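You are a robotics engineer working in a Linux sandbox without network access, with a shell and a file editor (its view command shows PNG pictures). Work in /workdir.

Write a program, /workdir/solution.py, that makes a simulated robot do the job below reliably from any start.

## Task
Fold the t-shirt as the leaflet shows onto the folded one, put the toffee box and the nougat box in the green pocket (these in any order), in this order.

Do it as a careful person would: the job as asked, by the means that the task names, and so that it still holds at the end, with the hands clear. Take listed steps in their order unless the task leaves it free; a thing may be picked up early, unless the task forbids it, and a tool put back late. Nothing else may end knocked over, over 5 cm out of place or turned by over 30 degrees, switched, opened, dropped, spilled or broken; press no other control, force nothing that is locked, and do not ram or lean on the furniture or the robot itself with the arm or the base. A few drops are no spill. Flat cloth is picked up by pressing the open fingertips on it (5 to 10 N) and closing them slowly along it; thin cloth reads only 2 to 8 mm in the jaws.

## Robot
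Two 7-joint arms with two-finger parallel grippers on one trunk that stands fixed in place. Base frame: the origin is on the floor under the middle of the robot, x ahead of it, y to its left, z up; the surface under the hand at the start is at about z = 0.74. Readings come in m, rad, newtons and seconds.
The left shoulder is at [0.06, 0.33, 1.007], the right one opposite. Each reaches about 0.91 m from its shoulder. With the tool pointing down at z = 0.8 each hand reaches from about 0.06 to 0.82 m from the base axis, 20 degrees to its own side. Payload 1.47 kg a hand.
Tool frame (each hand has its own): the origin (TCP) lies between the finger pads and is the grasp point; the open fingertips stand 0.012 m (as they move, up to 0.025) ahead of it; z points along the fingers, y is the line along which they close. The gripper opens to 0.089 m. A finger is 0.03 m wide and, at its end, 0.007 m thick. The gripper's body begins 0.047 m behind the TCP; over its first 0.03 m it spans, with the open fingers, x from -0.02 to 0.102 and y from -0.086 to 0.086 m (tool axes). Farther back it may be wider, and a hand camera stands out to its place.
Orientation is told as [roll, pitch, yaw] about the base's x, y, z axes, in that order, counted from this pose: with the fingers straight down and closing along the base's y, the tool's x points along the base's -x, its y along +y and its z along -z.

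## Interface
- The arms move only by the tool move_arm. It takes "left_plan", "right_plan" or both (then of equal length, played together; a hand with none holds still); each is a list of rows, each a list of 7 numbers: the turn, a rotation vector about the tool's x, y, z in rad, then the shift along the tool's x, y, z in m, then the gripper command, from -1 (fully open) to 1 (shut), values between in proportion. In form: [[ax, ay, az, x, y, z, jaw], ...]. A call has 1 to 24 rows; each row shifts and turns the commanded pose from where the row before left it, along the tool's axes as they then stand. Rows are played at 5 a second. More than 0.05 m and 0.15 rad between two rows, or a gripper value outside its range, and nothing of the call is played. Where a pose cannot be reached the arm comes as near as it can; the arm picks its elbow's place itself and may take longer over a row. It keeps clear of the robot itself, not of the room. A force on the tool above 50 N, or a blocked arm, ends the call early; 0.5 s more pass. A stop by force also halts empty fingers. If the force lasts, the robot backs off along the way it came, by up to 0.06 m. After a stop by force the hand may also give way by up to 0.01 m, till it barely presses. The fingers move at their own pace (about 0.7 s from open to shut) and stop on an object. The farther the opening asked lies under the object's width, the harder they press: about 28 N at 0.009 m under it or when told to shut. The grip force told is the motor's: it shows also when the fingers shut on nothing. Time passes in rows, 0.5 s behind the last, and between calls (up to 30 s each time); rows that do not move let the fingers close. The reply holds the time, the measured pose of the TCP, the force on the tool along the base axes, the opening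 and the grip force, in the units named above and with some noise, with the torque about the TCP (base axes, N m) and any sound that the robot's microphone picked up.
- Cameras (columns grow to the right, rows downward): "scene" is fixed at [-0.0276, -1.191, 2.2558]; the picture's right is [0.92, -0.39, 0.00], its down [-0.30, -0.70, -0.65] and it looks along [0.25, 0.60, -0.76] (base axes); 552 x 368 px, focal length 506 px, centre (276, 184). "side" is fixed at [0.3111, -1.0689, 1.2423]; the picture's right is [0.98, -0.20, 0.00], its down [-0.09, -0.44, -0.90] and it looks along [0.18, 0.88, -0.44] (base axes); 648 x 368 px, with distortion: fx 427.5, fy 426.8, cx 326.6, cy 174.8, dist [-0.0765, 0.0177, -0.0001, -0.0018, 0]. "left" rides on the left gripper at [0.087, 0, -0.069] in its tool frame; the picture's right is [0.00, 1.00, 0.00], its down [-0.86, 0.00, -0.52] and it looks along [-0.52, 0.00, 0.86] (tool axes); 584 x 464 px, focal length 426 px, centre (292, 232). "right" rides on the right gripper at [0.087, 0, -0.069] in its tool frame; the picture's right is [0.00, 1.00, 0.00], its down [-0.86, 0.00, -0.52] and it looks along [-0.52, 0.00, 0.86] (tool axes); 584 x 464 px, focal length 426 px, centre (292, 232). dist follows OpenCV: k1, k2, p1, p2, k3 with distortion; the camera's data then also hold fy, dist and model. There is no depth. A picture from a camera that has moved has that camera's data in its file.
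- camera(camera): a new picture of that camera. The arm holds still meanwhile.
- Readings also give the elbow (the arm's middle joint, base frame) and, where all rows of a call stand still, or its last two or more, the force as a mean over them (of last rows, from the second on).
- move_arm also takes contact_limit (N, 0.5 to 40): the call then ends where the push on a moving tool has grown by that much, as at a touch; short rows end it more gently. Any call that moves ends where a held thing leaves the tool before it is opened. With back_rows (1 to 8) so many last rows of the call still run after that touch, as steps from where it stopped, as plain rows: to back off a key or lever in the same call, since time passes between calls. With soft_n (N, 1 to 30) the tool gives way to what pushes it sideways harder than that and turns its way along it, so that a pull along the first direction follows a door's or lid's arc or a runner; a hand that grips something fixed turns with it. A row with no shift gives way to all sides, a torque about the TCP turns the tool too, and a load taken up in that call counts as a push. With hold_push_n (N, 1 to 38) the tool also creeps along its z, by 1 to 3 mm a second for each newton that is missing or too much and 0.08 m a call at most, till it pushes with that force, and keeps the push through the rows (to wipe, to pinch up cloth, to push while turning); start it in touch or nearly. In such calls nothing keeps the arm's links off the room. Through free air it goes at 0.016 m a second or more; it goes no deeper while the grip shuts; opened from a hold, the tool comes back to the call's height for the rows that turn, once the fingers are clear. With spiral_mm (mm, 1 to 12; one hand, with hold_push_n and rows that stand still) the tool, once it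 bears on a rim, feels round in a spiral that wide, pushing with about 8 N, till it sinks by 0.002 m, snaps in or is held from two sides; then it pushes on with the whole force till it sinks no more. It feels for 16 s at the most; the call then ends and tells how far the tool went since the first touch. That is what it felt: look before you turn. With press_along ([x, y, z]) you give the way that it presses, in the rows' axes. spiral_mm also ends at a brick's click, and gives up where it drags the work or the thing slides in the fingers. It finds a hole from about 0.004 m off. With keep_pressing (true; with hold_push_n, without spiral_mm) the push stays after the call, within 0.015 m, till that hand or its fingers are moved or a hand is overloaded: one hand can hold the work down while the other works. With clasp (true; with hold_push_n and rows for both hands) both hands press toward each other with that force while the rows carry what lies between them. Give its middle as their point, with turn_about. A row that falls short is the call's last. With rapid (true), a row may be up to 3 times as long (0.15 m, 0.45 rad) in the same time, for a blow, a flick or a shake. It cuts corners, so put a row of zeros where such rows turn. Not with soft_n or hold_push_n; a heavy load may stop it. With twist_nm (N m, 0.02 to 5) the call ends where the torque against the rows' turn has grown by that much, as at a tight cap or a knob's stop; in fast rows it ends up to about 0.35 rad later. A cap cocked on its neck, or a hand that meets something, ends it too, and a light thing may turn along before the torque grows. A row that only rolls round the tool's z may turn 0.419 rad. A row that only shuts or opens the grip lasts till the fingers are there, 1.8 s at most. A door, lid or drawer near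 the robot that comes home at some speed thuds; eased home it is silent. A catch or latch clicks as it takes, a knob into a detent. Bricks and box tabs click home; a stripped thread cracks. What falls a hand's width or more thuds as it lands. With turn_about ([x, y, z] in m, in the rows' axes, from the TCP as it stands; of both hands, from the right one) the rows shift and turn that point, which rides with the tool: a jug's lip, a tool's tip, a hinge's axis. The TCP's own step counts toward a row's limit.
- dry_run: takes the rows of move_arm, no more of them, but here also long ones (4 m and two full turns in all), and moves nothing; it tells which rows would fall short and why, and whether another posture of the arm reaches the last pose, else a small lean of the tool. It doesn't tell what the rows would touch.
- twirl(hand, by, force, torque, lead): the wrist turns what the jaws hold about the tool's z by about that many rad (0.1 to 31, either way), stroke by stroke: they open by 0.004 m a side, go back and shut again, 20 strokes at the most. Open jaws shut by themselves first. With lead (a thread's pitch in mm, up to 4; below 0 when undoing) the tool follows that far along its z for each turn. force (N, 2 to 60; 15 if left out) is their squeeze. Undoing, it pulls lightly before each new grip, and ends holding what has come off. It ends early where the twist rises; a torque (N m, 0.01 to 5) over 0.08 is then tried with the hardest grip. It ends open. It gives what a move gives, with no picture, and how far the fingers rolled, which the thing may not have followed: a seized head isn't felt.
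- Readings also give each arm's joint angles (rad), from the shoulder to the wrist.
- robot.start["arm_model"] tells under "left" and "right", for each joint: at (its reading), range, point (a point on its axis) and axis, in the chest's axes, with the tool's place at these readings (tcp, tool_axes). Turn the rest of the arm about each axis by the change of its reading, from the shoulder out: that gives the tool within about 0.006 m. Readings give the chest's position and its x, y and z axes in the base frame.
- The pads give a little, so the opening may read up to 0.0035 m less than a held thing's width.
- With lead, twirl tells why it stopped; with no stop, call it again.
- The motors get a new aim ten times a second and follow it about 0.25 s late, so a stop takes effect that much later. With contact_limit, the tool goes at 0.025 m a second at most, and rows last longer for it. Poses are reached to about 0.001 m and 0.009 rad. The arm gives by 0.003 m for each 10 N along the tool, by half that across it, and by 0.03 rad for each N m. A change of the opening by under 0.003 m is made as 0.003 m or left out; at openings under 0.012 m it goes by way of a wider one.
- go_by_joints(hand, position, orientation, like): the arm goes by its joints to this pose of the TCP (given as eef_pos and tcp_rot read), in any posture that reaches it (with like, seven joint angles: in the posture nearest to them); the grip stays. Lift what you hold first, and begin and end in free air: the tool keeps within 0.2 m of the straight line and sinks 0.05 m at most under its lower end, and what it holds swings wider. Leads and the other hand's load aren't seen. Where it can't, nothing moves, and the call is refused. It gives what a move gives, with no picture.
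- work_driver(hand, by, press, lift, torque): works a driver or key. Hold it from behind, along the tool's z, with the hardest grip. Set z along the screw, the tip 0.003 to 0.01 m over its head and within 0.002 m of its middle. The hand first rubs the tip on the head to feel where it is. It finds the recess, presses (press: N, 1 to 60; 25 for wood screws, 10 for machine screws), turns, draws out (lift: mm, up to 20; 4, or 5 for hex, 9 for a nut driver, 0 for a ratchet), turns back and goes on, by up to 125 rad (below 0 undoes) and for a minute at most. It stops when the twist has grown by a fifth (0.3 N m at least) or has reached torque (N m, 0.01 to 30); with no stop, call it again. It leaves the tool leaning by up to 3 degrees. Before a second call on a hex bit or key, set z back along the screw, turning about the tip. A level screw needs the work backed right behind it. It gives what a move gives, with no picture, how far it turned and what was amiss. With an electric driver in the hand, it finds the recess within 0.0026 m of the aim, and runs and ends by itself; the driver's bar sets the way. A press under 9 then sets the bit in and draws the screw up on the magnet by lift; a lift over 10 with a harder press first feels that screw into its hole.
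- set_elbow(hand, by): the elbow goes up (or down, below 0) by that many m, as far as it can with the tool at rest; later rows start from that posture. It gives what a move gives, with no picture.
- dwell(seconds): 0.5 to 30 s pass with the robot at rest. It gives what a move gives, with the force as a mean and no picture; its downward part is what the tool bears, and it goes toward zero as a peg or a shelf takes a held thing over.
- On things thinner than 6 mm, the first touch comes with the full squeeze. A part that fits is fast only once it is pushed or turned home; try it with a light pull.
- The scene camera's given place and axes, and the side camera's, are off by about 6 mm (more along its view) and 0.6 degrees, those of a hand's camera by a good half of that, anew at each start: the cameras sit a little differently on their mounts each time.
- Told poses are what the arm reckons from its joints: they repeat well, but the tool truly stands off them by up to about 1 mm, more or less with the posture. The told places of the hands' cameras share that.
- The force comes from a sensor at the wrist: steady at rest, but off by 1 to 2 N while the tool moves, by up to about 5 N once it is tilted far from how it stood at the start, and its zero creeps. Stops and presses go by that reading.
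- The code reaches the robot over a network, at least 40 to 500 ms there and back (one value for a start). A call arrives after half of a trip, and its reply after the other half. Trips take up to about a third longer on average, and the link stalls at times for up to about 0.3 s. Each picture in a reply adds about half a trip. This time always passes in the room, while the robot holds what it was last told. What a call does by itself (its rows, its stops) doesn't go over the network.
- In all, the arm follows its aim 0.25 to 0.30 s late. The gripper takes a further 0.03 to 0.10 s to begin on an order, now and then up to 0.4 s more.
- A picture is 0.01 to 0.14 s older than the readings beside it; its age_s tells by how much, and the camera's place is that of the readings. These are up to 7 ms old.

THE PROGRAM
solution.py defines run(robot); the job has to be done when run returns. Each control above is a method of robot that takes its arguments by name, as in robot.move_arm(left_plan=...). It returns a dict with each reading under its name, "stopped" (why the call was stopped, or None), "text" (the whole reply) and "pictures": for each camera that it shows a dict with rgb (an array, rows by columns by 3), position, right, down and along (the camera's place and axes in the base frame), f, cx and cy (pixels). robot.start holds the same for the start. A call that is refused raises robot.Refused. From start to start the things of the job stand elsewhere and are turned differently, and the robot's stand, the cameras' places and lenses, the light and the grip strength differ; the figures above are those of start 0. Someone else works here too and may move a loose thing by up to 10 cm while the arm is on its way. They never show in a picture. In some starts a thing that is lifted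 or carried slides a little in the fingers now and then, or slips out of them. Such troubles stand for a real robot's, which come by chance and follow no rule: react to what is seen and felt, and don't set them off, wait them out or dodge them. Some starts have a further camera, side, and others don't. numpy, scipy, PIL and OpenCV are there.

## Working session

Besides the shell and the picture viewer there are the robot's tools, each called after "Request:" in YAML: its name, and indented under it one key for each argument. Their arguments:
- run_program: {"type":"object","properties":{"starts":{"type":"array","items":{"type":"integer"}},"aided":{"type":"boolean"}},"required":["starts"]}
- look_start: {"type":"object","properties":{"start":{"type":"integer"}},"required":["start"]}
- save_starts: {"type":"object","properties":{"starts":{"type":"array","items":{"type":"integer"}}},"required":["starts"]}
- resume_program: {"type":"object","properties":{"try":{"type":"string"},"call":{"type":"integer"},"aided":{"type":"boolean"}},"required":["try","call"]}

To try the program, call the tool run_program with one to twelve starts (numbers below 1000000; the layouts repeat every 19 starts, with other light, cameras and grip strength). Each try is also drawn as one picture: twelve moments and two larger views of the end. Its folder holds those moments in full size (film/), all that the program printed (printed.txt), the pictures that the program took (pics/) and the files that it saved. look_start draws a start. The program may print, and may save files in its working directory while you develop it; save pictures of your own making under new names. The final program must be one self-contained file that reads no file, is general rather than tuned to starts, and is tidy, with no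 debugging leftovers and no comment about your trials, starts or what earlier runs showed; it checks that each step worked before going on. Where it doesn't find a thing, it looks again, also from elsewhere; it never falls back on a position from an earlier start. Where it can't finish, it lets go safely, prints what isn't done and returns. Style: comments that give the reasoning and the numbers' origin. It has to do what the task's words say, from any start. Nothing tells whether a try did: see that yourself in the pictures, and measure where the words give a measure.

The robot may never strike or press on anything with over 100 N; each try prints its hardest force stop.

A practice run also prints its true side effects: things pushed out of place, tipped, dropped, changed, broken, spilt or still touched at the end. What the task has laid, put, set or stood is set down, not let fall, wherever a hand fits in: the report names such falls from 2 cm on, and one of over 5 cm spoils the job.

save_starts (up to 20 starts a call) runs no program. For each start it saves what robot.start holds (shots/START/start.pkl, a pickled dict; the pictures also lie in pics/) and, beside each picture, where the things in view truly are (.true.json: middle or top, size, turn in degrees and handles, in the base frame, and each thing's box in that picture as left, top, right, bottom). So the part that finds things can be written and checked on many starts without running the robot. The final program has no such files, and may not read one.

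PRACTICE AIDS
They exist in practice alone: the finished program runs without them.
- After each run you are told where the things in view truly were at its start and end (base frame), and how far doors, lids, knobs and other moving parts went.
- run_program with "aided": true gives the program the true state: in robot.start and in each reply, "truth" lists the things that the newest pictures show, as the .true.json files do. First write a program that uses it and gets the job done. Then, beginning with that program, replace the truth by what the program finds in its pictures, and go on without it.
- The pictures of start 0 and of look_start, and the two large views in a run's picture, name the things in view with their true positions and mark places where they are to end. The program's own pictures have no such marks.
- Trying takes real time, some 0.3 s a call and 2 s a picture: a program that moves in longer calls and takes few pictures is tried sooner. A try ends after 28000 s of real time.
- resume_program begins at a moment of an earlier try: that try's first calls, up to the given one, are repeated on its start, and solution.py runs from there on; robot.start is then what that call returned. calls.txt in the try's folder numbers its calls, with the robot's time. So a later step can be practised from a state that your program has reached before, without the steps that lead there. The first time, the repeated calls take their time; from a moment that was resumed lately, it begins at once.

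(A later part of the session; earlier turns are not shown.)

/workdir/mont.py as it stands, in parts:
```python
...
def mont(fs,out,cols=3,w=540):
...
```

Request:
run_program:
  starts: [0,14,12,2,5,3,16,4,8,9,6,10]
  aided: true

```text
start 0: the program ran to its end; ended at 160 s after 73 calls; force stops 0; side effects: none; picture: runs/011_start0/film.png
truly, at the start (base frame, m): red t-shirt middle [0.451, -0.03, 0.742], its own corners (two of the hem, then the upper outer ends) [[0.219, 0.137, 0.742], [0.22, -0.196, 0.742], [0.566, -0.282, 0.743], [0.566, 0.223, 0.743]], the middle of its top edge [0.654, -0.03, 0.742], 100% lying open; toffee box middle [0.327, 0.28, 0.751], turned 23.0 degrees; green pocket top [0.54, -0.488, 0.744], turned -84.0 degrees; nougat box middle [0.463, 0.385, 0.75], turned 177.0 degrees; gift tray middle [0.399, -0.501, 0.754], turned -84.0 degrees; folded red t-shirt middle [0.361, -0.504, 0.754], turned -85.0 degrees
truly, at the end (base frame, m): red t-shirt middle [0.374, -0.511, 0.782], its own corners (two of the hem, then the upper outer ends) [[0.452, -0.454, 0.768], [0.437, -0.56, 0.775], [0.425, -0.463, 0.78], [0.439, -0.543, 0.791]], the middle of its top edge [0.483, -0.513, 0.751], 27% lying open; toffee box middle [0.327, 0.28, 0.751], turned 23.0 degrees; green pocket top [0.54, -0.488, 0.744], turned -84.0 degrees; nougat box middle [0.463, 0.385, 0.75], turned 177.0 degrees; folded red t-shirt middle [0.361, -0.505, 0.754], turned -85.0 degrees; gift tray middle [0.399, -0.501, 0.754], turned -84.0 degrees

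start 14: the program ran to its end; ended at 166 s after 75 calls; force stops 0; side effects: none; picture: runs/011_start14/film.png
truly, at the start (base frame, m): red t-shirt middle [0.451, 0.02, 0.742], its own corners (two of the hem, then the upper outer ends) [[0.219, 0.187, 0.742], [0.22, -0.146, 0.742], [0.566, -0.232, 0.743], [0.566, 0.273, 0.743]], the middle of its top edge [0.654, 0.02, 0.742], 100% lying open; toffee box middle [0.268, 0.323, 0.751], turned -149.0 degrees; green pocket top [0.568, -0.384, 0.744], turned -92.0 degrees; nougat box middle [0.661, 0.258, 0.75], turned 41.0 degrees; folded red t-shirt middle [0.388, -0.376, 0.754], turned -93.0 degrees; gift tray middle [0.427, -0.378, 0.754], turned -92.0 degrees; folding leaflet middle [0.764, -0.372, 0.873], turned -87.0 degrees
truly, at the end (base frame, m): red t-shirt middle [0.389, -0.37, 0.778], its own corners (two of the hem, then the upper outer ends) [[0.459, -0.293, 0.768], [0.463, -0.428, 0.774], [0.442, -0.332, 0.775], [0.459, -0.41, 0.786]], the middle of its top edge [0.507, -0.374, 0.76], 29% lying open; toffee box middle [0.268, 0.323, 0.751], turned -149.0 degrees; green pocket top [0.568, -0.384, 0.744], turned -92.0 degrees; nougat box middle [0.661, 0.258, 0.75], turned 41.0 degrees; folded red t-shirt middle [0.388, -0.376, 0.754], turned -93.0 degrees; gift tray middle [0.427, -0.378, 0.754], turned -92.0 degrees

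start 12: the program crashed; ended at 124 s after 50 calls; force stops 0; side effects: none; picture: runs/011_start12/film.png
truly, at the start (base frame, m): red t-shirt middle [0.501, -0.08, 0.742], its own corners (two of the hem, then the upper outer ends) [[0.27, 0.087, 0.742], [0.27, -0.246, 0.742], [0.616, -0.332, 0.743], [0.616, 0.173, 0.743]], the middle of its top edge [0.704, -0.08, 0.742], 100% lying open; toffee box middle [0.547, 0.208, 0.751], turned 86.0 degrees; green pocket top [0.592, -0.516, 0.744], turned -84.0 degrees; nougat box middle [0.616, 0.3, 0.75], turned 22.0 degrees; folded red t-shirt middle [0.413, -0.534, 0.754], turned -84.0 degrees; gift tray middle [0.451, -0.531, 0.754], turned -84.0 degrees; folding leaflet middle [0.782, -0.491, 0.873], turned -94.0 degrees
truly, at the end (base frame, m): red t-shirt middle [0.484, -0.086, 0.752], its own corners (two of the hem, then the upper outer ends) [[0.395, -0.042, 0.748], [0.383, -0.11, 0.748], [0.466, -0.045, 0.756], [0.449, -0.131, 0.751]], the middle of its top edge [0.378, -0.072, 0.742], 27% lying open; toffee box middle [0.547, 0.208, 0.751], turned 86.0 degrees; green pocket top [0.592, -0.516, 0.744], turned -84.0 degrees; nougat box middle [0.616, 0.3, 0.75], turned 22.0 degrees; gift tray middle [0.451, -0.531, 0.754], turned -84.0 degrees
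Traceback (most recent call last):
  File "solution.py", line 499, in run
    where = turn_round(arms, packet, 180 - packet.angle)
  File "solution.py", line 457, in turn_round
    arms.move({'right': arms.shifted('right', [0, 0, 0.06])}, {'right': pose('right', goal, 0.9, -150 if by > 90 else -225, gap=gap)}, tag='up')
    ~~~~~~~~~^^^^^^^^^^^^^^^^^^^^^^^^^^^^^^^^^^^^^^^^^^^^^^^^^^^^^^^^^^^^^^^^^^^^^^^^^^^^^^^^^^^^^^^^^^^^^^^^^^^^^^^^^^^^^^^^^^^^^^^^^^^^^^^^^^^
  File "solution.py", line 114, in move
    raise Trouble('the arm was stopped: ' + self.reading['stopped'])
<run_path>.Trouble: the arm was stopped: stopped in row 4 (right hand): the held thing left the tool; the commanded pose is now the measured one

start 2: the program crashed; ended at 117 s after 50 calls; force stops 0; side effects: none; picture: runs/011_start2/film.png
truly, at the start (base frame, m): red t-shirt middle [0.425, 0.097, 0.742], its own corners (two of the hem, then the upper outer ends) [[0.195, 0.266, 0.742], [0.192, -0.067, 0.742], [0.537, -0.156, 0.743], [0.542, 0.348, 0.743]], the middle of its top edge [0.628, 0.095, 0.742], 100% lying open; toffee box middle [0.385, 0.421, 0.751], turned 1.0 degrees; green pocket top [0.534, -0.363, 0.744], turned -93.0 degrees; nougat box middle [0.572, 0.394, 0.75], turned 129.0 degrees; gift tray middle [0.393, -0.356, 0.754], turned -93.0 degrees; folded red t-shirt middle [0.355, -0.354, 0.754], turned -93.0 degrees; folding leaflet middle [0.746, -0.304, 0.873], turned -86.0 degrees
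truly, at the end (base frame, m): red t-shirt middle [0.484, 0.022, 0.753], its own corners (two of the hem, then the upper outer ends) [[0.4, 0.051, 0.744], [0.396, 0.013, 0.743], [0.469, 0.074, 0.759], [0.448, -0.032, 0.755]], the middle of its top edge [0.381, 0.036, 0.742], 26% lying open; toffee box middle [0.385, 0.421, 0.751], turned 1.0 degrees; green pocket top [0.534, -0.363, 0.744], turned -93.0 degrees; nougat box middle [0.572, 0.394, 0.75], turned 129.0 degrees; gift tray middle [0.393, -0.356, 0.754], turned -93.0 degrees; folded red t-shirt middle [0.355, -0.354, 0.754], turned -93.0 degrees; folding leaflet middle [0.746, -0.304, 0.873], turned -86.0 degrees
Traceback (most recent call last):
  File "solution.py", line 499, in run
    where = turn_round(arms, packet, 180 - packet.angle)
  File "solution.py", line 457, in turn_round
    arms.move({'right': arms.shifted('right', [0, 0, 0.06])}, {'right': pose('right', goal, 0.9, -150 if by > 90 else -225, gap=gap)}, tag='up')
    ~~~~~~~~~^^^^^^^^^^^^^^^^^^^^^^^^^^^^^^^^^^^^^^^^^^^^^^^^^^^^^^^^^^^^^^^^^^^^^^^^^^^^^^^^^^^^^^^^^^^^^^^^^^^^^^^^^^^^^^^^^^^^^^^^^^^^^^^^^^^
  File "solution.py", line 114, in move
    raise Trouble('the arm was stopped: ' + self.reading['stopped'])
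<run_path>.Trouble: the arm was stopped: stopped in row 4 (right hand): the held thing left the tool; the commanded pose is now the measured one

start 5: the program crashed; ended at 95 s after 34 calls; force stops 0; side effects: tee is still touched; picture: runs/011_start5/film.png
truly, at the start (base frame, m): red t-shirt middle [0.451, -0.08, 0.742], its own corners (two of the hem, then the upper outer ends) [[0.22, 0.087, 0.742], [0.22, -0.246, 0.742], [0.566, -0.332, 0.743], [0.566, 0.173, 0.743]], the middle of its top edge [0.654, -0.08, 0.742], 100% lying open; toffee box middle [0.287, 0.231, 0.751], turned -164.0 degrees; green pocket top [0.553, -0.501, 0.744], turned -85.0 degrees; nougat box middle [0.554, 0.21, 0.75], turned -5.0 degrees; folded red t-shirt middle [0.374, -0.517, 0.754], turned -85.0 degrees; gift tray middle [0.412, -0.514, 0.754], turned -85.0 degrees
truly, at the end (base frame, m): red t-shirt middle [0.442, -0.112, 0.746], its own corners (two of the hem, then the upper outer ends) [[0.212, -0.137, 0.757], [0.222, -0.085, 0.751], [0.545, -0.164, 0.768], [0.554, -0.039, 0.747]], the middle of its top edge [0.642, -0.113, 0.742], 50% lying open; toffee box middle [0.287, 0.231, 0.751], turned -164.0 degrees; green pocket top [0.553, -0.501, 0.744], turned -85.0 degrees; nougat box middle [0.554, 0.21, 0.75], turned -5.0 degrees; folded red t-shirt middle [0.374, -0.517, 0.754], turned -85.0 degrees; gift tray middle [0.412, -0.514, 0.754], turned -85.0 degrees
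Traceback (most recent call last):
  File "solution.py", line 496, in run
    where = hem_to_collar(arms, find_cloth(arms, where, TABLE + 0.007))
  File "solution.py", line 419, in hem_to_collar
    pinch(arms, hands(None, 0.003, scoop, gap=gap), force)
    ~~~~~^^^^^^^^^^^^^^^^^^^^^^^^^^^^^^^^^^^^^^^^^^^^^^^^^
  File "solution.py", line 311, in pinch
    raise Trouble('a pinch missed the cloth')
<run_path>.Trouble: a pinch missed the cloth

start 3: the program ran to its end; ended at 178 s after 73 calls; force stops 0; side effects: none; picture: runs/011_start3/film.png
truly, at the start (base frame, m): red t-shirt middle [0.501, 0.07, 0.742], its own corners (two of the hem, then the upper outer ends) [[0.269, 0.237, 0.742], [0.27, -0.096, 0.742], [0.616, -0.182, 0.743], [0.616, 0.323, 0.743]], the middle of its top edge [0.704, 0.07, 0.742], 100% lying open; toffee box middle [0.464, 0.47, 0.751], turned -37.0 degrees; green pocket top [0.631, -0.384, 0.744], turned -89.0 degrees; nougat box middle [0.529, 0.359, 0.75], turned -178.0 degrees
truly, at the end (base frame, m): red t-shirt middle [0.455, -0.391, 0.778], its own corners (two of the hem, then the upper outer ends) [[0.526, -0.326, 0.766], [0.526, -0.433, 0.772], [0.502, -0.363, 0.773], [0.525, -0.428, 0.784]], the middle of its top edge [0.575, -0.401, 0.753], 30% lying open; toffee box middle [0.464, 0.47, 0.751], turned -37.0 degrees; green pocket top [0.631, -0.384, 0.744], turned -89.0 degrees; nougat box middle [0.529, 0.359, 0.75], turned -178.0 degrees; folded red t-shirt middle [0.451, -0.388, 0.754], turned -89.0 degrees; gift tray middle [0.49, -0.388, 0.754], turned -89.0 degrees

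start 16: the program crashed; ended at 115 s after 47 calls; force stops 0; side effects: none; picture: runs/011_start16/film.png
truly, at the start (base frame, m): red t-shirt middle [0.453, -0.002, 0.742], its own corners (two of the hem, then the upper outer ends) [[0.22, 0.163, 0.742], [0.223, -0.17, 0.742], [0.57, -0.253, 0.743], [0.566, 0.251, 0.743]], the middle of its top edge [0.656, 0.0, 0.742], 100% lying open; toffee box middle [0.332, 0.259, 0.751], turned 3.0 degrees; green pocket top [0.555, -0.483, 0.744], turned -90.0 degrees; nougat box middle [0.588, 0.341, 0.75], turned -91.0 degrees; gift tray middle [0.414, -0.483, 0.754], turned -90.0 degrees; folded red t-shirt middle [0.375, -0.483, 0.754], turned -90.0 degrees; folding leaflet middle [0.726, -0.446, 0.873], turned -86.0 degrees
truly, at the end (base frame, m): red t-shirt middle [0.486, -0.034, 0.753], its own corners (two of the hem, then the upper outer ends) [[0.397, 0.004, 0.777], [0.367, -0.071, 0.767], [0.489, 0.023, 0.755], [0.464, -0.093, 0.748]], the middle of its top edge [0.394, -0.032, 0.742], 25% lying open; toffee box middle [0.332, 0.259, 0.751], turned 3.0 degrees; green pocket top [0.555, -0.483, 0.744], turned -90.0 degrees; nougat box middle [0.588, 0.341, 0.75], turned -91.0 degrees
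Traceback (most recent call last):
  File "solution.py", line 499, in run
    where = turn_round(arms, packet, 180 - packet.angle)
  File "solution.py", line 457, in turn_round
    arms.move({'right': arms.shifted('right', [0, 0, 0.06])}, {'right': pose('right', goal, 0.9, -150 if by > 90 else -225, gap=gap)}, tag='up')
    ~~~~~~~~~^^^^^^^^^^^^^^^^^^^^^^^^^^^^^^^^^^^^^^^^^^^^^^^^^^^^^^^^^^^^^^^^^^^^^^^^^^^^^^^^^^^^^^^^^^^^^^^^^^^^^^^^^^^^^^^^^^^^^^^^^^^^^^^^^^^
  File "solution.py", line 114, in move
    raise Trouble('the arm was stopped: ' + self.reading['stopped'])
<run_path>.Trouble: the arm was stopped: stopped in row 3 (right hand): the held thing left the tool; the commanded pose is now the measured one

start 4: the program crashed; ended at 140 s after 47 calls; force stops 0; side effects: none; picture: runs/011_start4/film.png
truly, at the start (base frame, m): red t-shirt middle [0.441, -0.003, 0.742], its own corners (two of the hem, then the upper outer ends) [[0.215, 0.17, 0.742], [0.205, -0.163, 0.742], [0.548, -0.259, 0.743], [0.563, 0.246, 0.743]], the middle of its top edge [0.644, -0.009, 0.742], 100% lying open; toffee box middle [0.397, 0.39, 0.751], turned -152.0 degrees; green pocket top [0.57, -0.427, 0.744], turned -90.0 degrees; nougat box middle [0.35, 0.27, 0.75], turned -33.0 degrees; folded red t-shirt middle [0.39, -0.426, 0.754], turned -90.0 degrees; gift tray middle [0.428, -0.427, 0.754], turned -90.0 degrees
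truly, at the end (base frame, m): red t-shirt middle [0.492, -0.016, 0.754], its own corners (two of the hem, then the upper outer ends) [[0.379, 0.04, 0.742], [0.374, -0.025, 0.742], [0.499, 0.048, 0.761], [0.471, -0.073, 0.746]], the middle of its top edge [0.428, -0.007, 0.742], 26% lying open; toffee box middle [0.397, 0.39, 0.751], turned -152.0 degrees; green pocket top [0.57, -0.427, 0.744], turned -90.0 degrees; nougat box middle [0.35, 0.27, 0.75], turned -33.0 degrees; gift tray middle [0.428, -0.427, 0.754], turned -90.0 degrees; folded red t-shirt middle [0.39, -0.426, 0.754], turned -90.0 degrees
Traceback (most recent call last):
  File "solution.py", line 499, in run
    where = turn_round(arms, packet, 180 - packet.angle)
  File "solution.py", line 457, in turn_round
    arms.move({'right': arms.shifted('right', [0, 0, 0.06])}, {'right': pose('right', goal, 0.9, -150 if by > 90 else -225, gap=gap)}, tag='up')
    ~~~~~~~~~^^^^^^^^^^^^^^^^^^^^^^^^^^^^^^^^^^^^^^^^^^^^^^^^^^^^^^^^^^^^^^^^^^^^^^^^^^^^^^^^^^^^^^^^^^^^^^^^^^^^^^^^^^^^^^^^^^^^^^^^^^^^^^^^^^^
  File "solution.py", line 114, in move
    raise Trouble('the arm was stopped: ' + self.reading['stopped'])
<run_path>.Trouble: the arm was stopped: stopped in row 4 (right hand): the held thing left the tool; the commanded pose is now the measured one

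start 8: the program ran to its end; ended at 162 s after 73 calls; force stops 0; side effects: none; picture: runs/011_start8/film.png
truly, at the start (base frame, m): red t-shirt middle [0.501, -0.08, 0.742], its own corners (two of the hem, then the upper outer ends) [[0.27, 0.087, 0.742], [0.27, -0.246, 0.742], [0.616, -0.332, 0.743], [0.616, 0.173, 0.743]], the middle of its top edge [0.704, -0.08, 0.742], 100% lying open; toffee box middle [0.46, 0.259, 0.751], turned 146.0 degrees; green pocket top [0.603, -0.516, 0.744], turned -96.0 degrees; nougat box middle [0.471, 0.164, 0.75], turned 0.0 degrees; folded red t-shirt middle [0.424, -0.496, 0.754], turned -97.0 degrees; gift tray middle [0.462, -0.501, 0.754], turned -96.0 degrees
truly, at the end (base frame, m): red t-shirt middle [0.432, -0.491, 0.779], its own corners (two of the hem, then the upper outer ends) [[0.509, -0.402, 0.755], [0.488, -0.585, 0.775], [0.486, -0.483, 0.771], [0.532, -0.489, 0.766]], the middle of its top edge [0.537, -0.516, 0.765], 30% lying open; toffee box middle [0.46, 0.259, 0.751], turned 146.0 degrees; green pocket top [0.603, -0.516, 0.744], turned -96.0 degrees; nougat box middle [0.471, 0.164, 0.75], turned 0.0 degrees; folded red t-shirt middle [0.424, -0.496, 0.754], turned -97.0 degrees; gift tray middle [0.462, -0.501, 0.754], turned -96.0 degrees

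start 9: the program ran to its end; ended at 152 s after 73 calls; force stops 0; side effects: none; picture: runs/011_start9/film.png
truly, at the start (base frame, m): red t-shirt middle [0.434, 0.046, 0.742], its own corners (two of the hem, then the upper outer ends) [[0.205, 0.217, 0.742], [0.2, -0.116, 0.742], [0.545, -0.208, 0.743], [0.553, 0.296, 0.743]], the middle of its top edge [0.637, 0.043, 0.742], 100% lying open; toffee box middle [0.304, 0.283, 0.751], turned -48.0 degrees; green pocket top [0.574, -0.419, 0.744], turned -95.0 degrees; nougat box middle [0.425, 0.348, 0.75], turned 63.0 degrees; folded red t-shirt middle [0.395, -0.403, 0.754], turned -95.0 degrees; gift tray middle [0.433, -0.407, 0.754], turned -95.0 degrees; folding leaflet middle [0.763, -0.392, 0.873], turned -87.0 degrees
truly, at the end (base frame, m): red t-shirt middle [0.408, -0.403, 0.78], its own corners (two of the hem, then the upper outer ends) [[0.491, -0.314, 0.754], [0.474, -0.47, 0.769], [0.437, -0.369, 0.79], [0.484, -0.422, 0.766]], the middle of its top edge [0.513, -0.419, 0.767], 28% lying open; toffee box middle [0.304, 0.283, 0.751], turned -48.0 degrees; green pocket top [0.574, -0.419, 0.744], turned -95.0 degrees; nougat box middle [0.425, 0.348, 0.75], turned 63.0 degrees; folded red t-shirt middle [0.395, -0.403, 0.754], turned -95.0 degrees; gift tray middle [0.433, -0.407, 0.754], turned -95.0 degrees

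start 6: the program crashed; ended at 123 s after 48 calls; force stops 0; side effects: none; picture: runs/011_start6/film.png
truly, at the start (base frame, m): red t-shirt middle [0.501, 0.02, 0.742], its own corners (two of the hem, then the upper outer ends) [[0.269, 0.187, 0.742], [0.27, -0.146, 0.742], [0.616, -0.232, 0.743], [0.616, 0.273, 0.743]], the middle of its top edge [0.704, 0.02, 0.742], 100% lying open; toffee box middle [0.435, 0.323, 0.751], turned -130.0 degrees; green pocket top [0.618, -0.399, 0.744], turned -83.0 degrees; nougat box middle [0.539, 0.41, 0.75], turned -53.0 degrees; folded red t-shirt middle [0.439, -0.42, 0.754], turned -83.0 degrees; gift tray middle [0.477, -0.416, 0.754], turned -83.0 degrees
truly, at the end (base frame, m): red t-shirt middle [0.479, -0.008, 0.751], its own corners (two of the hem, then the upper outer ends) [[0.38, 0.013, 0.744], [0.373, -0.028, 0.745], [0.465, 0.038, 0.756], [0.448, -0.061, 0.752]], the middle of its top edge [0.377, 0.004, 0.742], 26% lying open; toffee box middle [0.435, 0.323, 0.751], turned -130.0 degrees; green pocket top [0.618, -0.399, 0.744], turned -83.0 degrees; nougat box middle [0.539, 0.41, 0.75], turned -53.0 degrees; gift tray middle [0.477, -0.416, 0.754], turned -83.0 degrees; folded red t-shirt middle [0.439, -0.42, 0.754], turned -83.0 degrees
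Traceback (most recent call last):
  File "solution.py", line 499, in run
    where = turn_round(arms, packet, 180 - packet.angle)
  File "solution.py", line 457, in turn_round
    arms.move({'right': arms.shifted('right', [0, 0, 0.06])}, {'right': pose('right', goal, 0.9, -150 if by > 90 else -225, gap=gap)}, tag='up')
    ~~~~~~~~~^^^^^^^^^^^^^^^^^^^^^^^^^^^^^^^^^^^^^^^^^^^^^^^^^^^^^^^^^^^^^^^^^^^^^^^^^^^^^^^^^^^^^^^^^^^^^^^^^^^^^^^^^^^^^^^^^^^^^^^^^^^^^^^^^^^
  File "solution.py", line 114, in move
    raise Trouble('the arm was stopped: ' + self.reading['stopped'])
<run_path>.Trouble: the arm was stopped: stopped in row 3 (right hand): the held thing left the tool; the commanded pose is now the measured one

start 10: the program crashed; ended at 112 s after 50 calls; force stops 0; side effects: none; picture: runs/011_start10/film.png
truly, at the start (base frame, m): red t-shirt middle [0.501, -0.03, 0.742], its own corners (two of the hem, then the upper outer ends) [[0.269, 0.137, 0.742], [0.27, -0.196, 0.742], [0.616, -0.282, 0.743], [0.616, 0.223, 0.743]], the middle of its top edge [0.704, -0.03, 0.742], 100% lying open; toffee box middle [0.486, 0.333, 0.751], turned -122.0 degrees; green pocket top [0.604, -0.436, 0.744], turned -89.0 degrees; nougat box middle [0.641, 0.304, 0.75], turned -164.0 degrees; folded red t-shirt middle [0.424, -0.44, 0.754], turned -89.0 degrees; gift tray middle [0.463, -0.439, 0.754], turned -89.0 degrees
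truly, at the end (base frame, m): red t-shirt middle [0.478, -0.054, 0.753], its own corners (two of the hem, then the upper outer ends) [[0.391, -0.021, 0.744], [0.387, -0.068, 0.745], [0.464, -0.001, 0.76], [0.444, -0.106, 0.754]], the middle of its top edge [0.375, -0.04, 0.742], 25% lying open; toffee box middle [0.486, 0.333, 0.751], turned -122.0 degrees; green pocket top [0.604, -0.436, 0.744], turned -89.0 degrees; nougat box middle [0.641, 0.304, 0.75], turned -164.0 degrees; gift tray middle [0.463, -0.439, 0.754], turned -89.0 degrees; folded red t-shirt middle [0.424, -0.44, 0.754], turned -89.0 degrees
Traceback (most recent call last):
  File "solution.py", line 499, in run
    where = turn_round(arms, packet, 180 - packet.angle)
  File "solution.py", line 457, in turn_round
    arms.move({'right': arms.shifted('right', [0, 0, 0.06])}, {'right': pose('right', goal, 0.9, -150 if by > 90 else -225, gap=gap)}, tag='up')
    ~~~~~~~~~^^^^^^^^^^^^^^^^^^^^^^^^^^^^^^^^^^^^^^^^^^^^^^^^^^^^^^^^^^^^^^^^^^^^^^^^^^^^^^^^^^^^^^^^^^^^^^^^^^^^^^^^^^^^^^^^^^^^^^^^^^^^^^^^^^^
  File "solution.py", line 114, in move
    raise Trouble('the arm was stopped: ' + self.reading['stopped'])
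<run_path>.Trouble: the arm was stopped: stopped in row 4 (right hand): the held thing left the tool; the commanded pose is now the measured one
```

```bash
cd /workdir && python3 stages.py 011 "3,5,6" 300 0.17; for s in 0 14 12 2 3 16 4 8 9 6 10; do echo "== $s $(head -1 runs/011_start$s/log.txt | cut -c9-)"; grep -A1 -B1 "^packet" runs/011_start$s/log.txt | grep -m1 TRUTH | sed 's/.*top_z.: //; s/.own_corners.://; s/.lies.*neck//' ; grep "^packet" runs/011_start$s/log.txt | cut -c8- | tr '\n' '|'; echo; done
```

```text
== 0 {'hem': {}, 'spin': (0.06, 4), 'fin': (0.05, 0.04, 55, 7)}
0.776,  [[0.644, -0.079, 0.746], [0.643, -0.015, 0.745], [0.553, -0.099, 0.754], [0.564, 0.003, 0.745]], ': [0.643, -0.045, 0.742]}
-1.2 [ 0.544 -0.046] w 0.185 l 0.217 maxw 0.188 maxl 0.219|6.3 [ 0.361 -0.502] w 0.177 l 0.217 maxw 0.180 maxl 0.218|-9.1 [ 0.48 -0.04] w 0.184 l 0.211 maxw 0.188 maxl 0.220|6.3 [ 0.375 -0.505] w 0.186 l 0.242 maxw 0.196 maxl 0.243|
== 14 {'hem': {'scoop': 15}, 'spin': (0.085, 4), 'fin': (0.04, 0.03, 45, 7)}
0.776,  [[0.638, -0.053, 0.747], [0.637, 0.009, 0.746], [0.553, -0.066, 0.757], [0.566, 0.044, 0.745]], ': [0.649, -0.021, 0.742]}
-4.4 [ 0.546 -0.017] w 0.184 l 0.227 maxw 0.188 maxl 0.230|-2.4 [ 0.386 -0.374] w 0.179 l 0.220 maxw 0.182 maxl 0.221|-9.1 [ 0.477 -0.013] w 0.181 l 0.220 maxw 0.185 maxl 0.231|2.8 [ 0.397 -0.364] w 0.194 l 0.237 maxw 0.211 maxl 0.240|
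== 12 {'hem': {'gap': 0.022, 'bite': 0.016}, 'spin': (0.085, 8), 'fin': (0.045, 0.034, 45, 7)}
0.783,  [[0.682, -0.133, 0.75], [0.687, -0.054, 0.747], [0.607, -0.13, 0.756], [0.617, -0.046, 0.745]], ': [0.698, -0.097, 0.742]}
-1.6 [ 0.596 -0.09 ] w 0.192 l 0.225 maxw 0.198 maxl 0.226|
== 2 {'hem': {'lean': -25}, 'spin': (0.06, 12), 'fin': (0.05, 0.04, 55, 7)}
0.776,  [[0.595, 0.006, 0.745], [0.597, 0.048, 0.743], [0.523, -0.023, 0.756], [0.528, 0.083, 0.746]], ': [0.612, 0.027, 0.742]}
0.4 [0.509 0.025] w 0.184 l 0.229 maxw 0.187 maxl 0.230|
== 3 {'hem': {'lean': 20}, 'spin': (0.085, 4), 'fin': (0.045, 0.034, 45, 7)}
0.772,  [[0.708, -0.041, 0.752], [0.698, 0.03, 0.744], [0.618, -0.037, 0.756], [0.632, 0.059, 0.745]], ': [0.712, 0.012, 0.742]}
1.2 [0.607 0.001] w 0.198 l 0.224 maxw 0.199 maxl 0.227|1.6 [ 0.449 -0.384] w 0.179 l 0.220 maxw 0.184 maxl 0.221|-8.4 [0.473 0.008] w 0.196 l 0.219 maxw 0.198 maxl 0.228|0.8 [ 0.462 -0.387] w 0.198 l 0.241 maxw 0.209 maxl 0.243|
== 16 {'hem': {'side': 0.019, 'gap': 0.036, 'bite': 0.028, 'out': 15, 'sweep': 0.05}, 'spin': (0.085, 8), 'fin': (0.05, 0.04, 55, 7)}
0.788,  [[0.648, -0.066, 0.776], [0.667, 0.017, 0.767], [0.559, -0.09, 0.753], [0.567, 0.028, 0.748]], ': [0.652, -0.026, 0.742]}
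0.4 [ 0.57  -0.035] w 0.185 l 0.209 maxw 0.190 maxl 0.210|
== 4 {'hem': {'side': 0.012, 'gap': 0.036, 'bite': 0.028, 'out': 15, 'sweep': 0.05}, 'spin': (0.06, 12), 'fin': (0.04, 0.03, 45, 7)}
0.783,  [[0.692, -0.06, 0.742], [0.677, 0.037, 0.743], [0.554, -0.085, 0.752], [0.555, 0.04, 0.748]], ': [0.641, -0.01, 0.742]}
1.2 [ 0.578 -0.016] w 0.190 l 0.231 maxw 0.193 maxl 0.233|
== 8 {'hem': {'low': 0.011, 'sweep': 0.06}, 'spin': (0.06, 4), 'fin': (0.045, 0.034, 45, 7)}
0.774,  [[0.657, -0.134, 0.754], [0.655, -0.098, 0.744], [0.589, -0.145, 0.755], [0.602, -0.062, 0.746]], ': [0.675, -0.113, 0.742]}
-2.0 [ 0.571 -0.114] w 0.185 l 0.226 maxw 0.189 maxl 0.227|-5.6 [ 0.421 -0.497] w 0.176 l 0.217 maxw 0.180 maxl 0.218|-9.7 [ 0.471 -0.119] w 0.186 l 0.219 maxw 0.191 maxl 0.230|-3.9 [ 0.429 -0.492] w 0.204 l 0.227 maxw 0.222 maxl 0.230|
== 9 {'hem': {'low': 0.04, 'sweep': 0.02}, 'spin': (0.085, 4), 'fin': (0.05, 0.04, 55, 7)}
0.778,  [[0.639, -0.051, 0.744], [0.63, 0.015, 0.744], [0.539, -0.058, 0.75], [0.537, 0.053, 0.746]], ': [0.624, -0.008, 0.742]}
-3.2 [ 0.534 -0.013] w 0.180 l 0.219 maxw 0.183 maxl 0.220|-4.6 [ 0.398 -0.404] w 0.176 l 0.217 maxw 0.180 maxl 0.218|-8.3 [ 0.484 -0.011] w 0.179 l 0.208 maxw 0.182 maxl 0.220|-3.5 [ 0.412 -0.402] w 0.196 l 0.240 maxw 0.225 maxl 0.241|
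== 6 {'hem': {'gap': 0.036, 'bite': 0.026, 'sweep': 0.09, 'low': 0.016}, 'spin': (0.085, 8), 'fin': (0.04, 0.03, 45, 7)}
0.771,  [[0.685, -0.019, 0.744], [0.685, 0.029, 0.745], [0.599, -0.048, 0.756], [0.606, 0.05, 0.745]], ': [0.686, -0.006, 0.742]}
0.4 [ 0.586 -0.006] w 0.180 l 0.216 maxw 0.185 maxl 0.218|
== 10 {'hem': {'scoop': 15, 'lean': -25}, 'spin': (0.06, 12), 'fin': (0.045, 0.034, 45, 7)}
0.773,  [[0.679, -0.078, 0.744], [0.682, -0.023, 0.746], [0.605, -0.103, 0.757], [0.613, 0.007, 0.745]], ': [0.695, -0.055, 0.742]}
-2.0 [ 0.589 -0.054] w 0.186 l 0.228 maxw 0.191 maxl 0.229|
```

View /workdir/v/a.png

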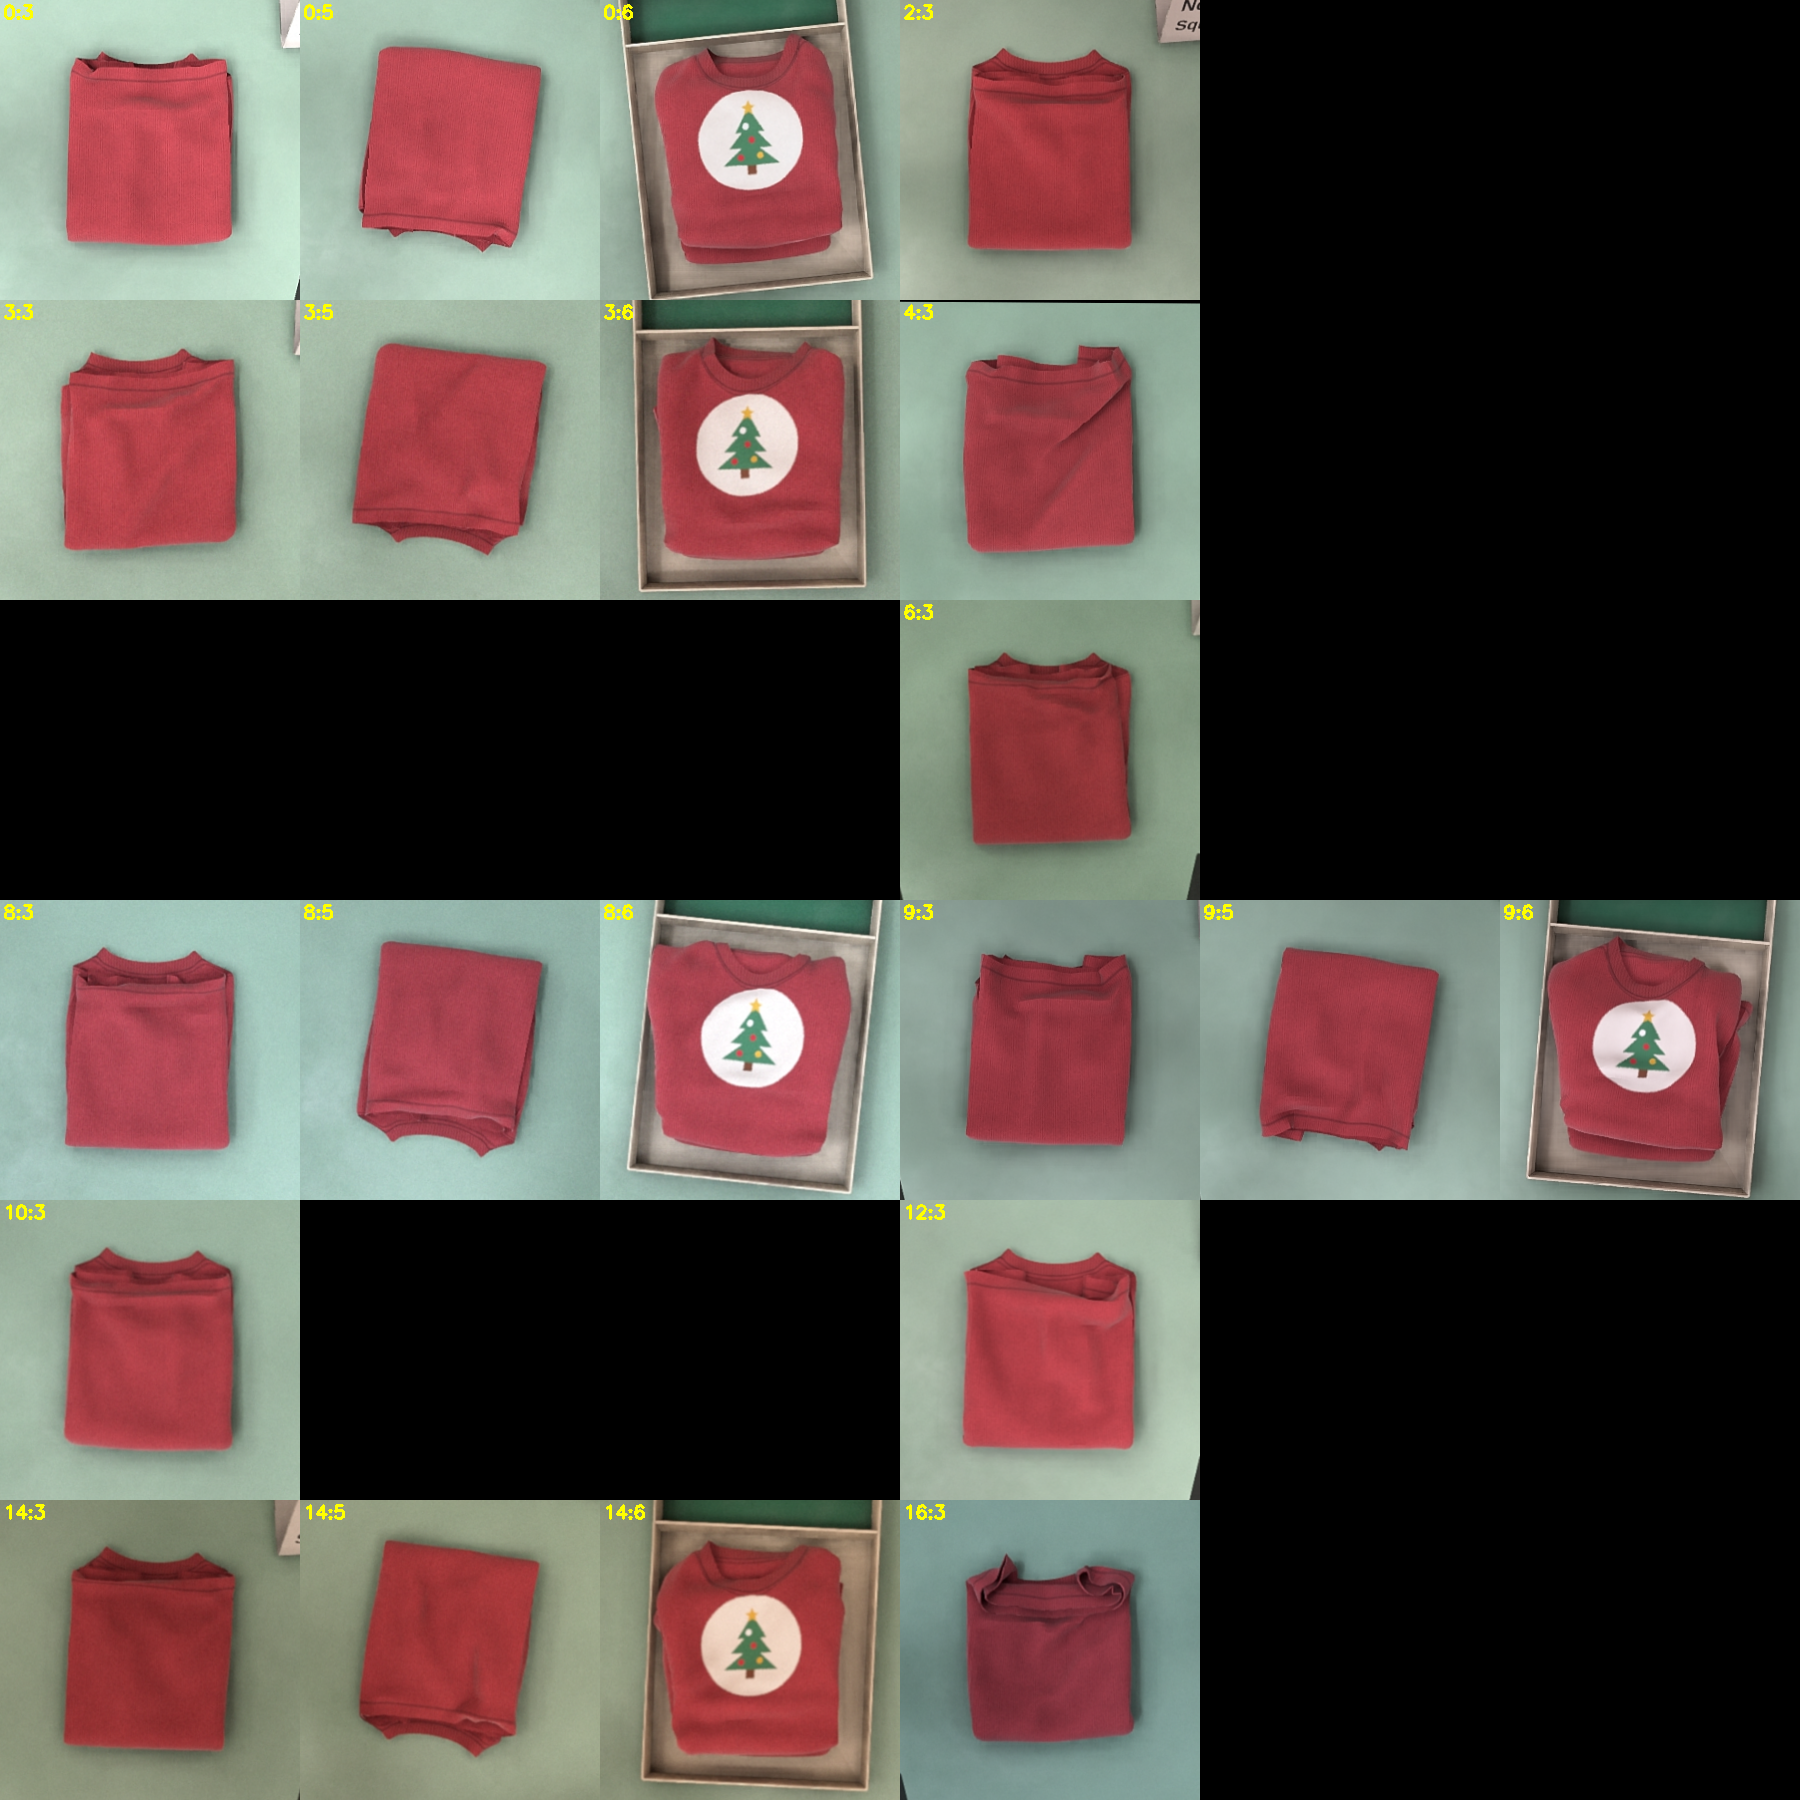

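```bash
cd /workdir && for s in 0 14 3 8 9; do echo == $s; grep "TRUTH" runs/011_start$s/log.txt | tail -5 | sed 's/.*top_z.: //; s/.own_corners.://; s/.lies.*neck//'; grep -h "^close" runs/011_start$s/log.txt | tail -2 | cut -c1-140; done; python3 - <<'E'
import glob,mont,cv2
fs=[]
for s in (0,14,8,9):
    d=f'runs/011_start{s}/pics/'
    sc=sorted(glob.glob(d+'*_scene.png'))
    n=int(sc[1].split('/')[-1][:3])
    for f in (sc[1],d+'%03d_right.png'%(n+2),sc[2],sorted(glob.glob(d+'*_side.png'))[-1]):
        im=cv2.imread(f)
        if 'scene' in f: im=im[60:368,100:480]
        if 'side' in f: im=im[100:368,170:520]
        fs.append(im)
mont.mont(fs,'v/a.png',4,440)
E
```

```text
== 0
0.775,  [[0.378, 0.0, 0.745], [0.372, -0.062, 0.745], [0.472, 0.007, 0.754], [0.448, -0.092, 0.746]], ': [0.376, -0.034, 0.742]}
0.986,  [[0.495, -0.006, 0.769], [0.472, -0.1, 0.784], [0.502, -0.002, 0.841], [0.499, -0.097, 0.831]], ': [0.5, -0.057, 0.757]}
0.989,  [[0.464, -0.454, 0.771], [0.459, -0.553, 0.786], [0.478, -0.455, 0.834], [0.493, -0.535, 0.827]], ': [0.485, -0.501, 0.76]}
0.81,  [[0.452, -0.454, 0.769], [0.436, -0.561, 0.776], [0.424, -0.463, 0.781], [0.437, -0.544, 0.792]], ': [0.484, -0.513, 0.753]}
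0.808,  [[0.452, -0.454, 0.768], [0.437, -0.56, 0.775], [0.425, -0.463, 0.78], [0.439, -0.543, 0.791]], ': [0.483, -0.513, 0.751]}
close l t 139.9 [0.578 0.002 0.756] err [ -1. -10.  -0.] F [-1.0, 0.4, 9.9] gap 0.0055 4.3 clear 0.087 (6,5) q [-0.6  1.2  1.   1.8  0.1  0.
close r t 139.9 [ 0.56  -0.118  0.749] err [ 2.  2. -5.] F [-0.9, -1.0, 6.8] gap 0.0067 22.7 clear 0.087 (6,5) q [-2.1 -0.6  2.4  2.   0.8  
== 14
0.779,  [[0.385, 0.027, 0.744], [0.379, -0.037, 0.747], [0.47, 0.03, 0.756], [0.446, -0.077, 0.745]], ': [0.37, -0.003, 0.742]}
0.995,  [[0.486, 0.059, 0.796], [0.481, -0.059, 0.8], [0.499, 0.03, 0.847], [0.509, -0.072, 0.833]], ': [0.512, -0.021, 0.761]}
0.998,  [[0.476, -0.298, 0.798], [0.49, -0.425, 0.801], [0.49, -0.339, 0.845], [0.52, -0.422, 0.825]], ': [0.519, -0.385, 0.763]}
0.804,  [[0.459, -0.293, 0.769], [0.463, -0.428, 0.774], [0.442, -0.332, 0.775], [0.458, -0.41, 0.787]], ': [0.507, -0.374, 0.761]}
0.805,  [[0.459, -0.293, 0.768], [0.463, -0.428, 0.774], [0.442, -0.332, 0.775], [0.459, -0.41, 0.786]], ': [0.507, -0.374, 0.76]}
close l t 146.1 [0.585 0.028 0.753] err [ -1. -10.  -3.] F [-2.1, 0.7, 9.9] gap 0.0063 4.7 clear 0.068 (6,5) q [-0.3  0.9  0.7  1.8  0.5  0.
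close r t 146.1 [ 0.567 -0.095  0.748] err [ 2.  1. -6.] F [-2.0, 0.5, 7.0] gap 0.0084 6.5 clear 0.068 (6,5) q [-1.8 -1.   1.9  1.9  1.3  1.
== 3
0.774,  [[0.38, 0.059, 0.752], [0.376, -0.014, 0.745], [0.467, 0.038, 0.756], [0.438, -0.052, 0.745]], ': [0.366, 0.008, 0.742]}
0.996,  [[0.487, 0.06, 0.795], [0.473, -0.041, 0.799], [0.504, 0.032, 0.842], [0.504, -0.048, 0.832]], ': [0.516, -0.013, 0.76]}
1.001,  [[0.549, -0.332, 0.8], [0.545, -0.431, 0.804], [0.569, -0.359, 0.842], [0.569, -0.426, 0.834]], ': [0.589, -0.392, 0.766]}
0.808,  [[0.526, -0.325, 0.766], [0.526, -0.433, 0.773], [0.502, -0.363, 0.774], [0.524, -0.428, 0.784]], ': [0.576, -0.401, 0.755]}
0.802,  [[0.526, -0.326, 0.766], [0.526, -0.433, 0.772], [0.502, -0.363, 0.773], [0.525, -0.428, 0.784]], ': [0.575, -0.401, 0.753]}
close l t 154.6 [0.579 0.052 0.754] err [-1. -8. -2.] F [-0.9, 0.1, 11.1] gap 0.0048 24.9 clear 0.068 (6,5) q [-0.5  0.9  0.9  1.9  0.3  0.6
close r t 154.6 [ 0.563 -0.071  0.749] err [ 3.  2. -5.] F [0.7, 0.5, 7.1] gap 0.0079 11.8 clear 0.068 (6,5) q [-2.  -0.7  2.4  1.9  0.8  0.
== 8
0.774,  [[0.384, -0.086, 0.752], [0.384, -0.123, 0.744], [0.452, -0.084, 0.754], [0.432, -0.165, 0.746]], ': [0.364, -0.105, 0.742]}
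0.996,  [[0.495, -0.006, 0.784], [0.477, -0.164, 0.802], [0.499, -0.092, 0.832], [0.501, -0.115, 0.786]], ': [0.509, -0.13, 0.755]}
0.997,  [[0.544, -0.415, 0.773], [0.517, -0.565, 0.803], [0.535, -0.488, 0.828], [0.544, -0.5, 0.777]], ': [0.544, -0.519, 0.76]}
0.807,  [[0.508, -0.402, 0.758], [0.488, -0.585, 0.776], [0.485, -0.482, 0.773], [0.531, -0.488, 0.768]], ': [0.536, -0.515, 0.766]}
0.804,  [[0.509, -0.402, 0.755], [0.488, -0.585, 0.775], [0.486, -0.483, 0.771], [0.532, -0.489, 0.766]], ': [0.537, -0.516, 0.765]}
close l t 142.4 [ 0.58  -0.077  0.756] err [ 1. -8.  1.] F [0.8, -1.0, 11.4] gap 0.0071 7.2 clear 0.069 (6,5) q [-0.2  1.   0.8  1.7  0.3  0
close r t 142.4 [ 0.557 -0.2    0.747] err [ 1.  1. -6.] F [0.6, 0.1, 6.7] gap 0.0076 11.2 clear 0.069 (6,5) q [-2.2 -0.6  2.3  2.1  0.9  0.
== 9
0.779,  [[0.369, 0.044, 0.743], [0.373, -0.024, 0.745], [0.47, 0.039, 0.749], [0.459, -0.071, 0.746]], ': [0.38, -0.001, 0.742]}
0.978,  [[0.492, 0.056, 0.754], [0.48, -0.061, 0.779], [0.501, 0.028, 0.84], [0.504, -0.055, 0.814]], ': [0.517, -0.027, 0.755]}
0.979,  [[0.505, -0.322, 0.756], [0.488, -0.462, 0.779], [0.51, -0.376, 0.837], [0.518, -0.435, 0.798]], ': [0.528, -0.413, 0.767]}
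0.812,  [[0.492, -0.315, 0.756], [0.473, -0.47, 0.769], [0.435, -0.369, 0.79], [0.482, -0.423, 0.766]], ': [0.512, -0.42, 0.771]}
0.813,  [[0.491, -0.314, 0.754], [0.474, -0.47, 0.769], [0.437, -0.369, 0.79], [0.484, -0.422, 0.766]], ': [0.513, -0.419, 0.767]}
close l t 134.7 [0.582 0.031 0.756] err [  0. -12.  -1.] F [-0.9, 0.9, 11.1] gap 0.0067 7.6 clear 0.086 (6,5) q [-0.6  1.2  1.   1.8  0.1  0
close r t 134.7 [ 0.563 -0.087  0.75 ] err [ 1.  3. -4.] F [-0.9, 0.1, 7.1] gap 0.0077 26.5 clear 0.086 (6,5) q [-2.  -0.7  2.4  1.9  0.8  0
```

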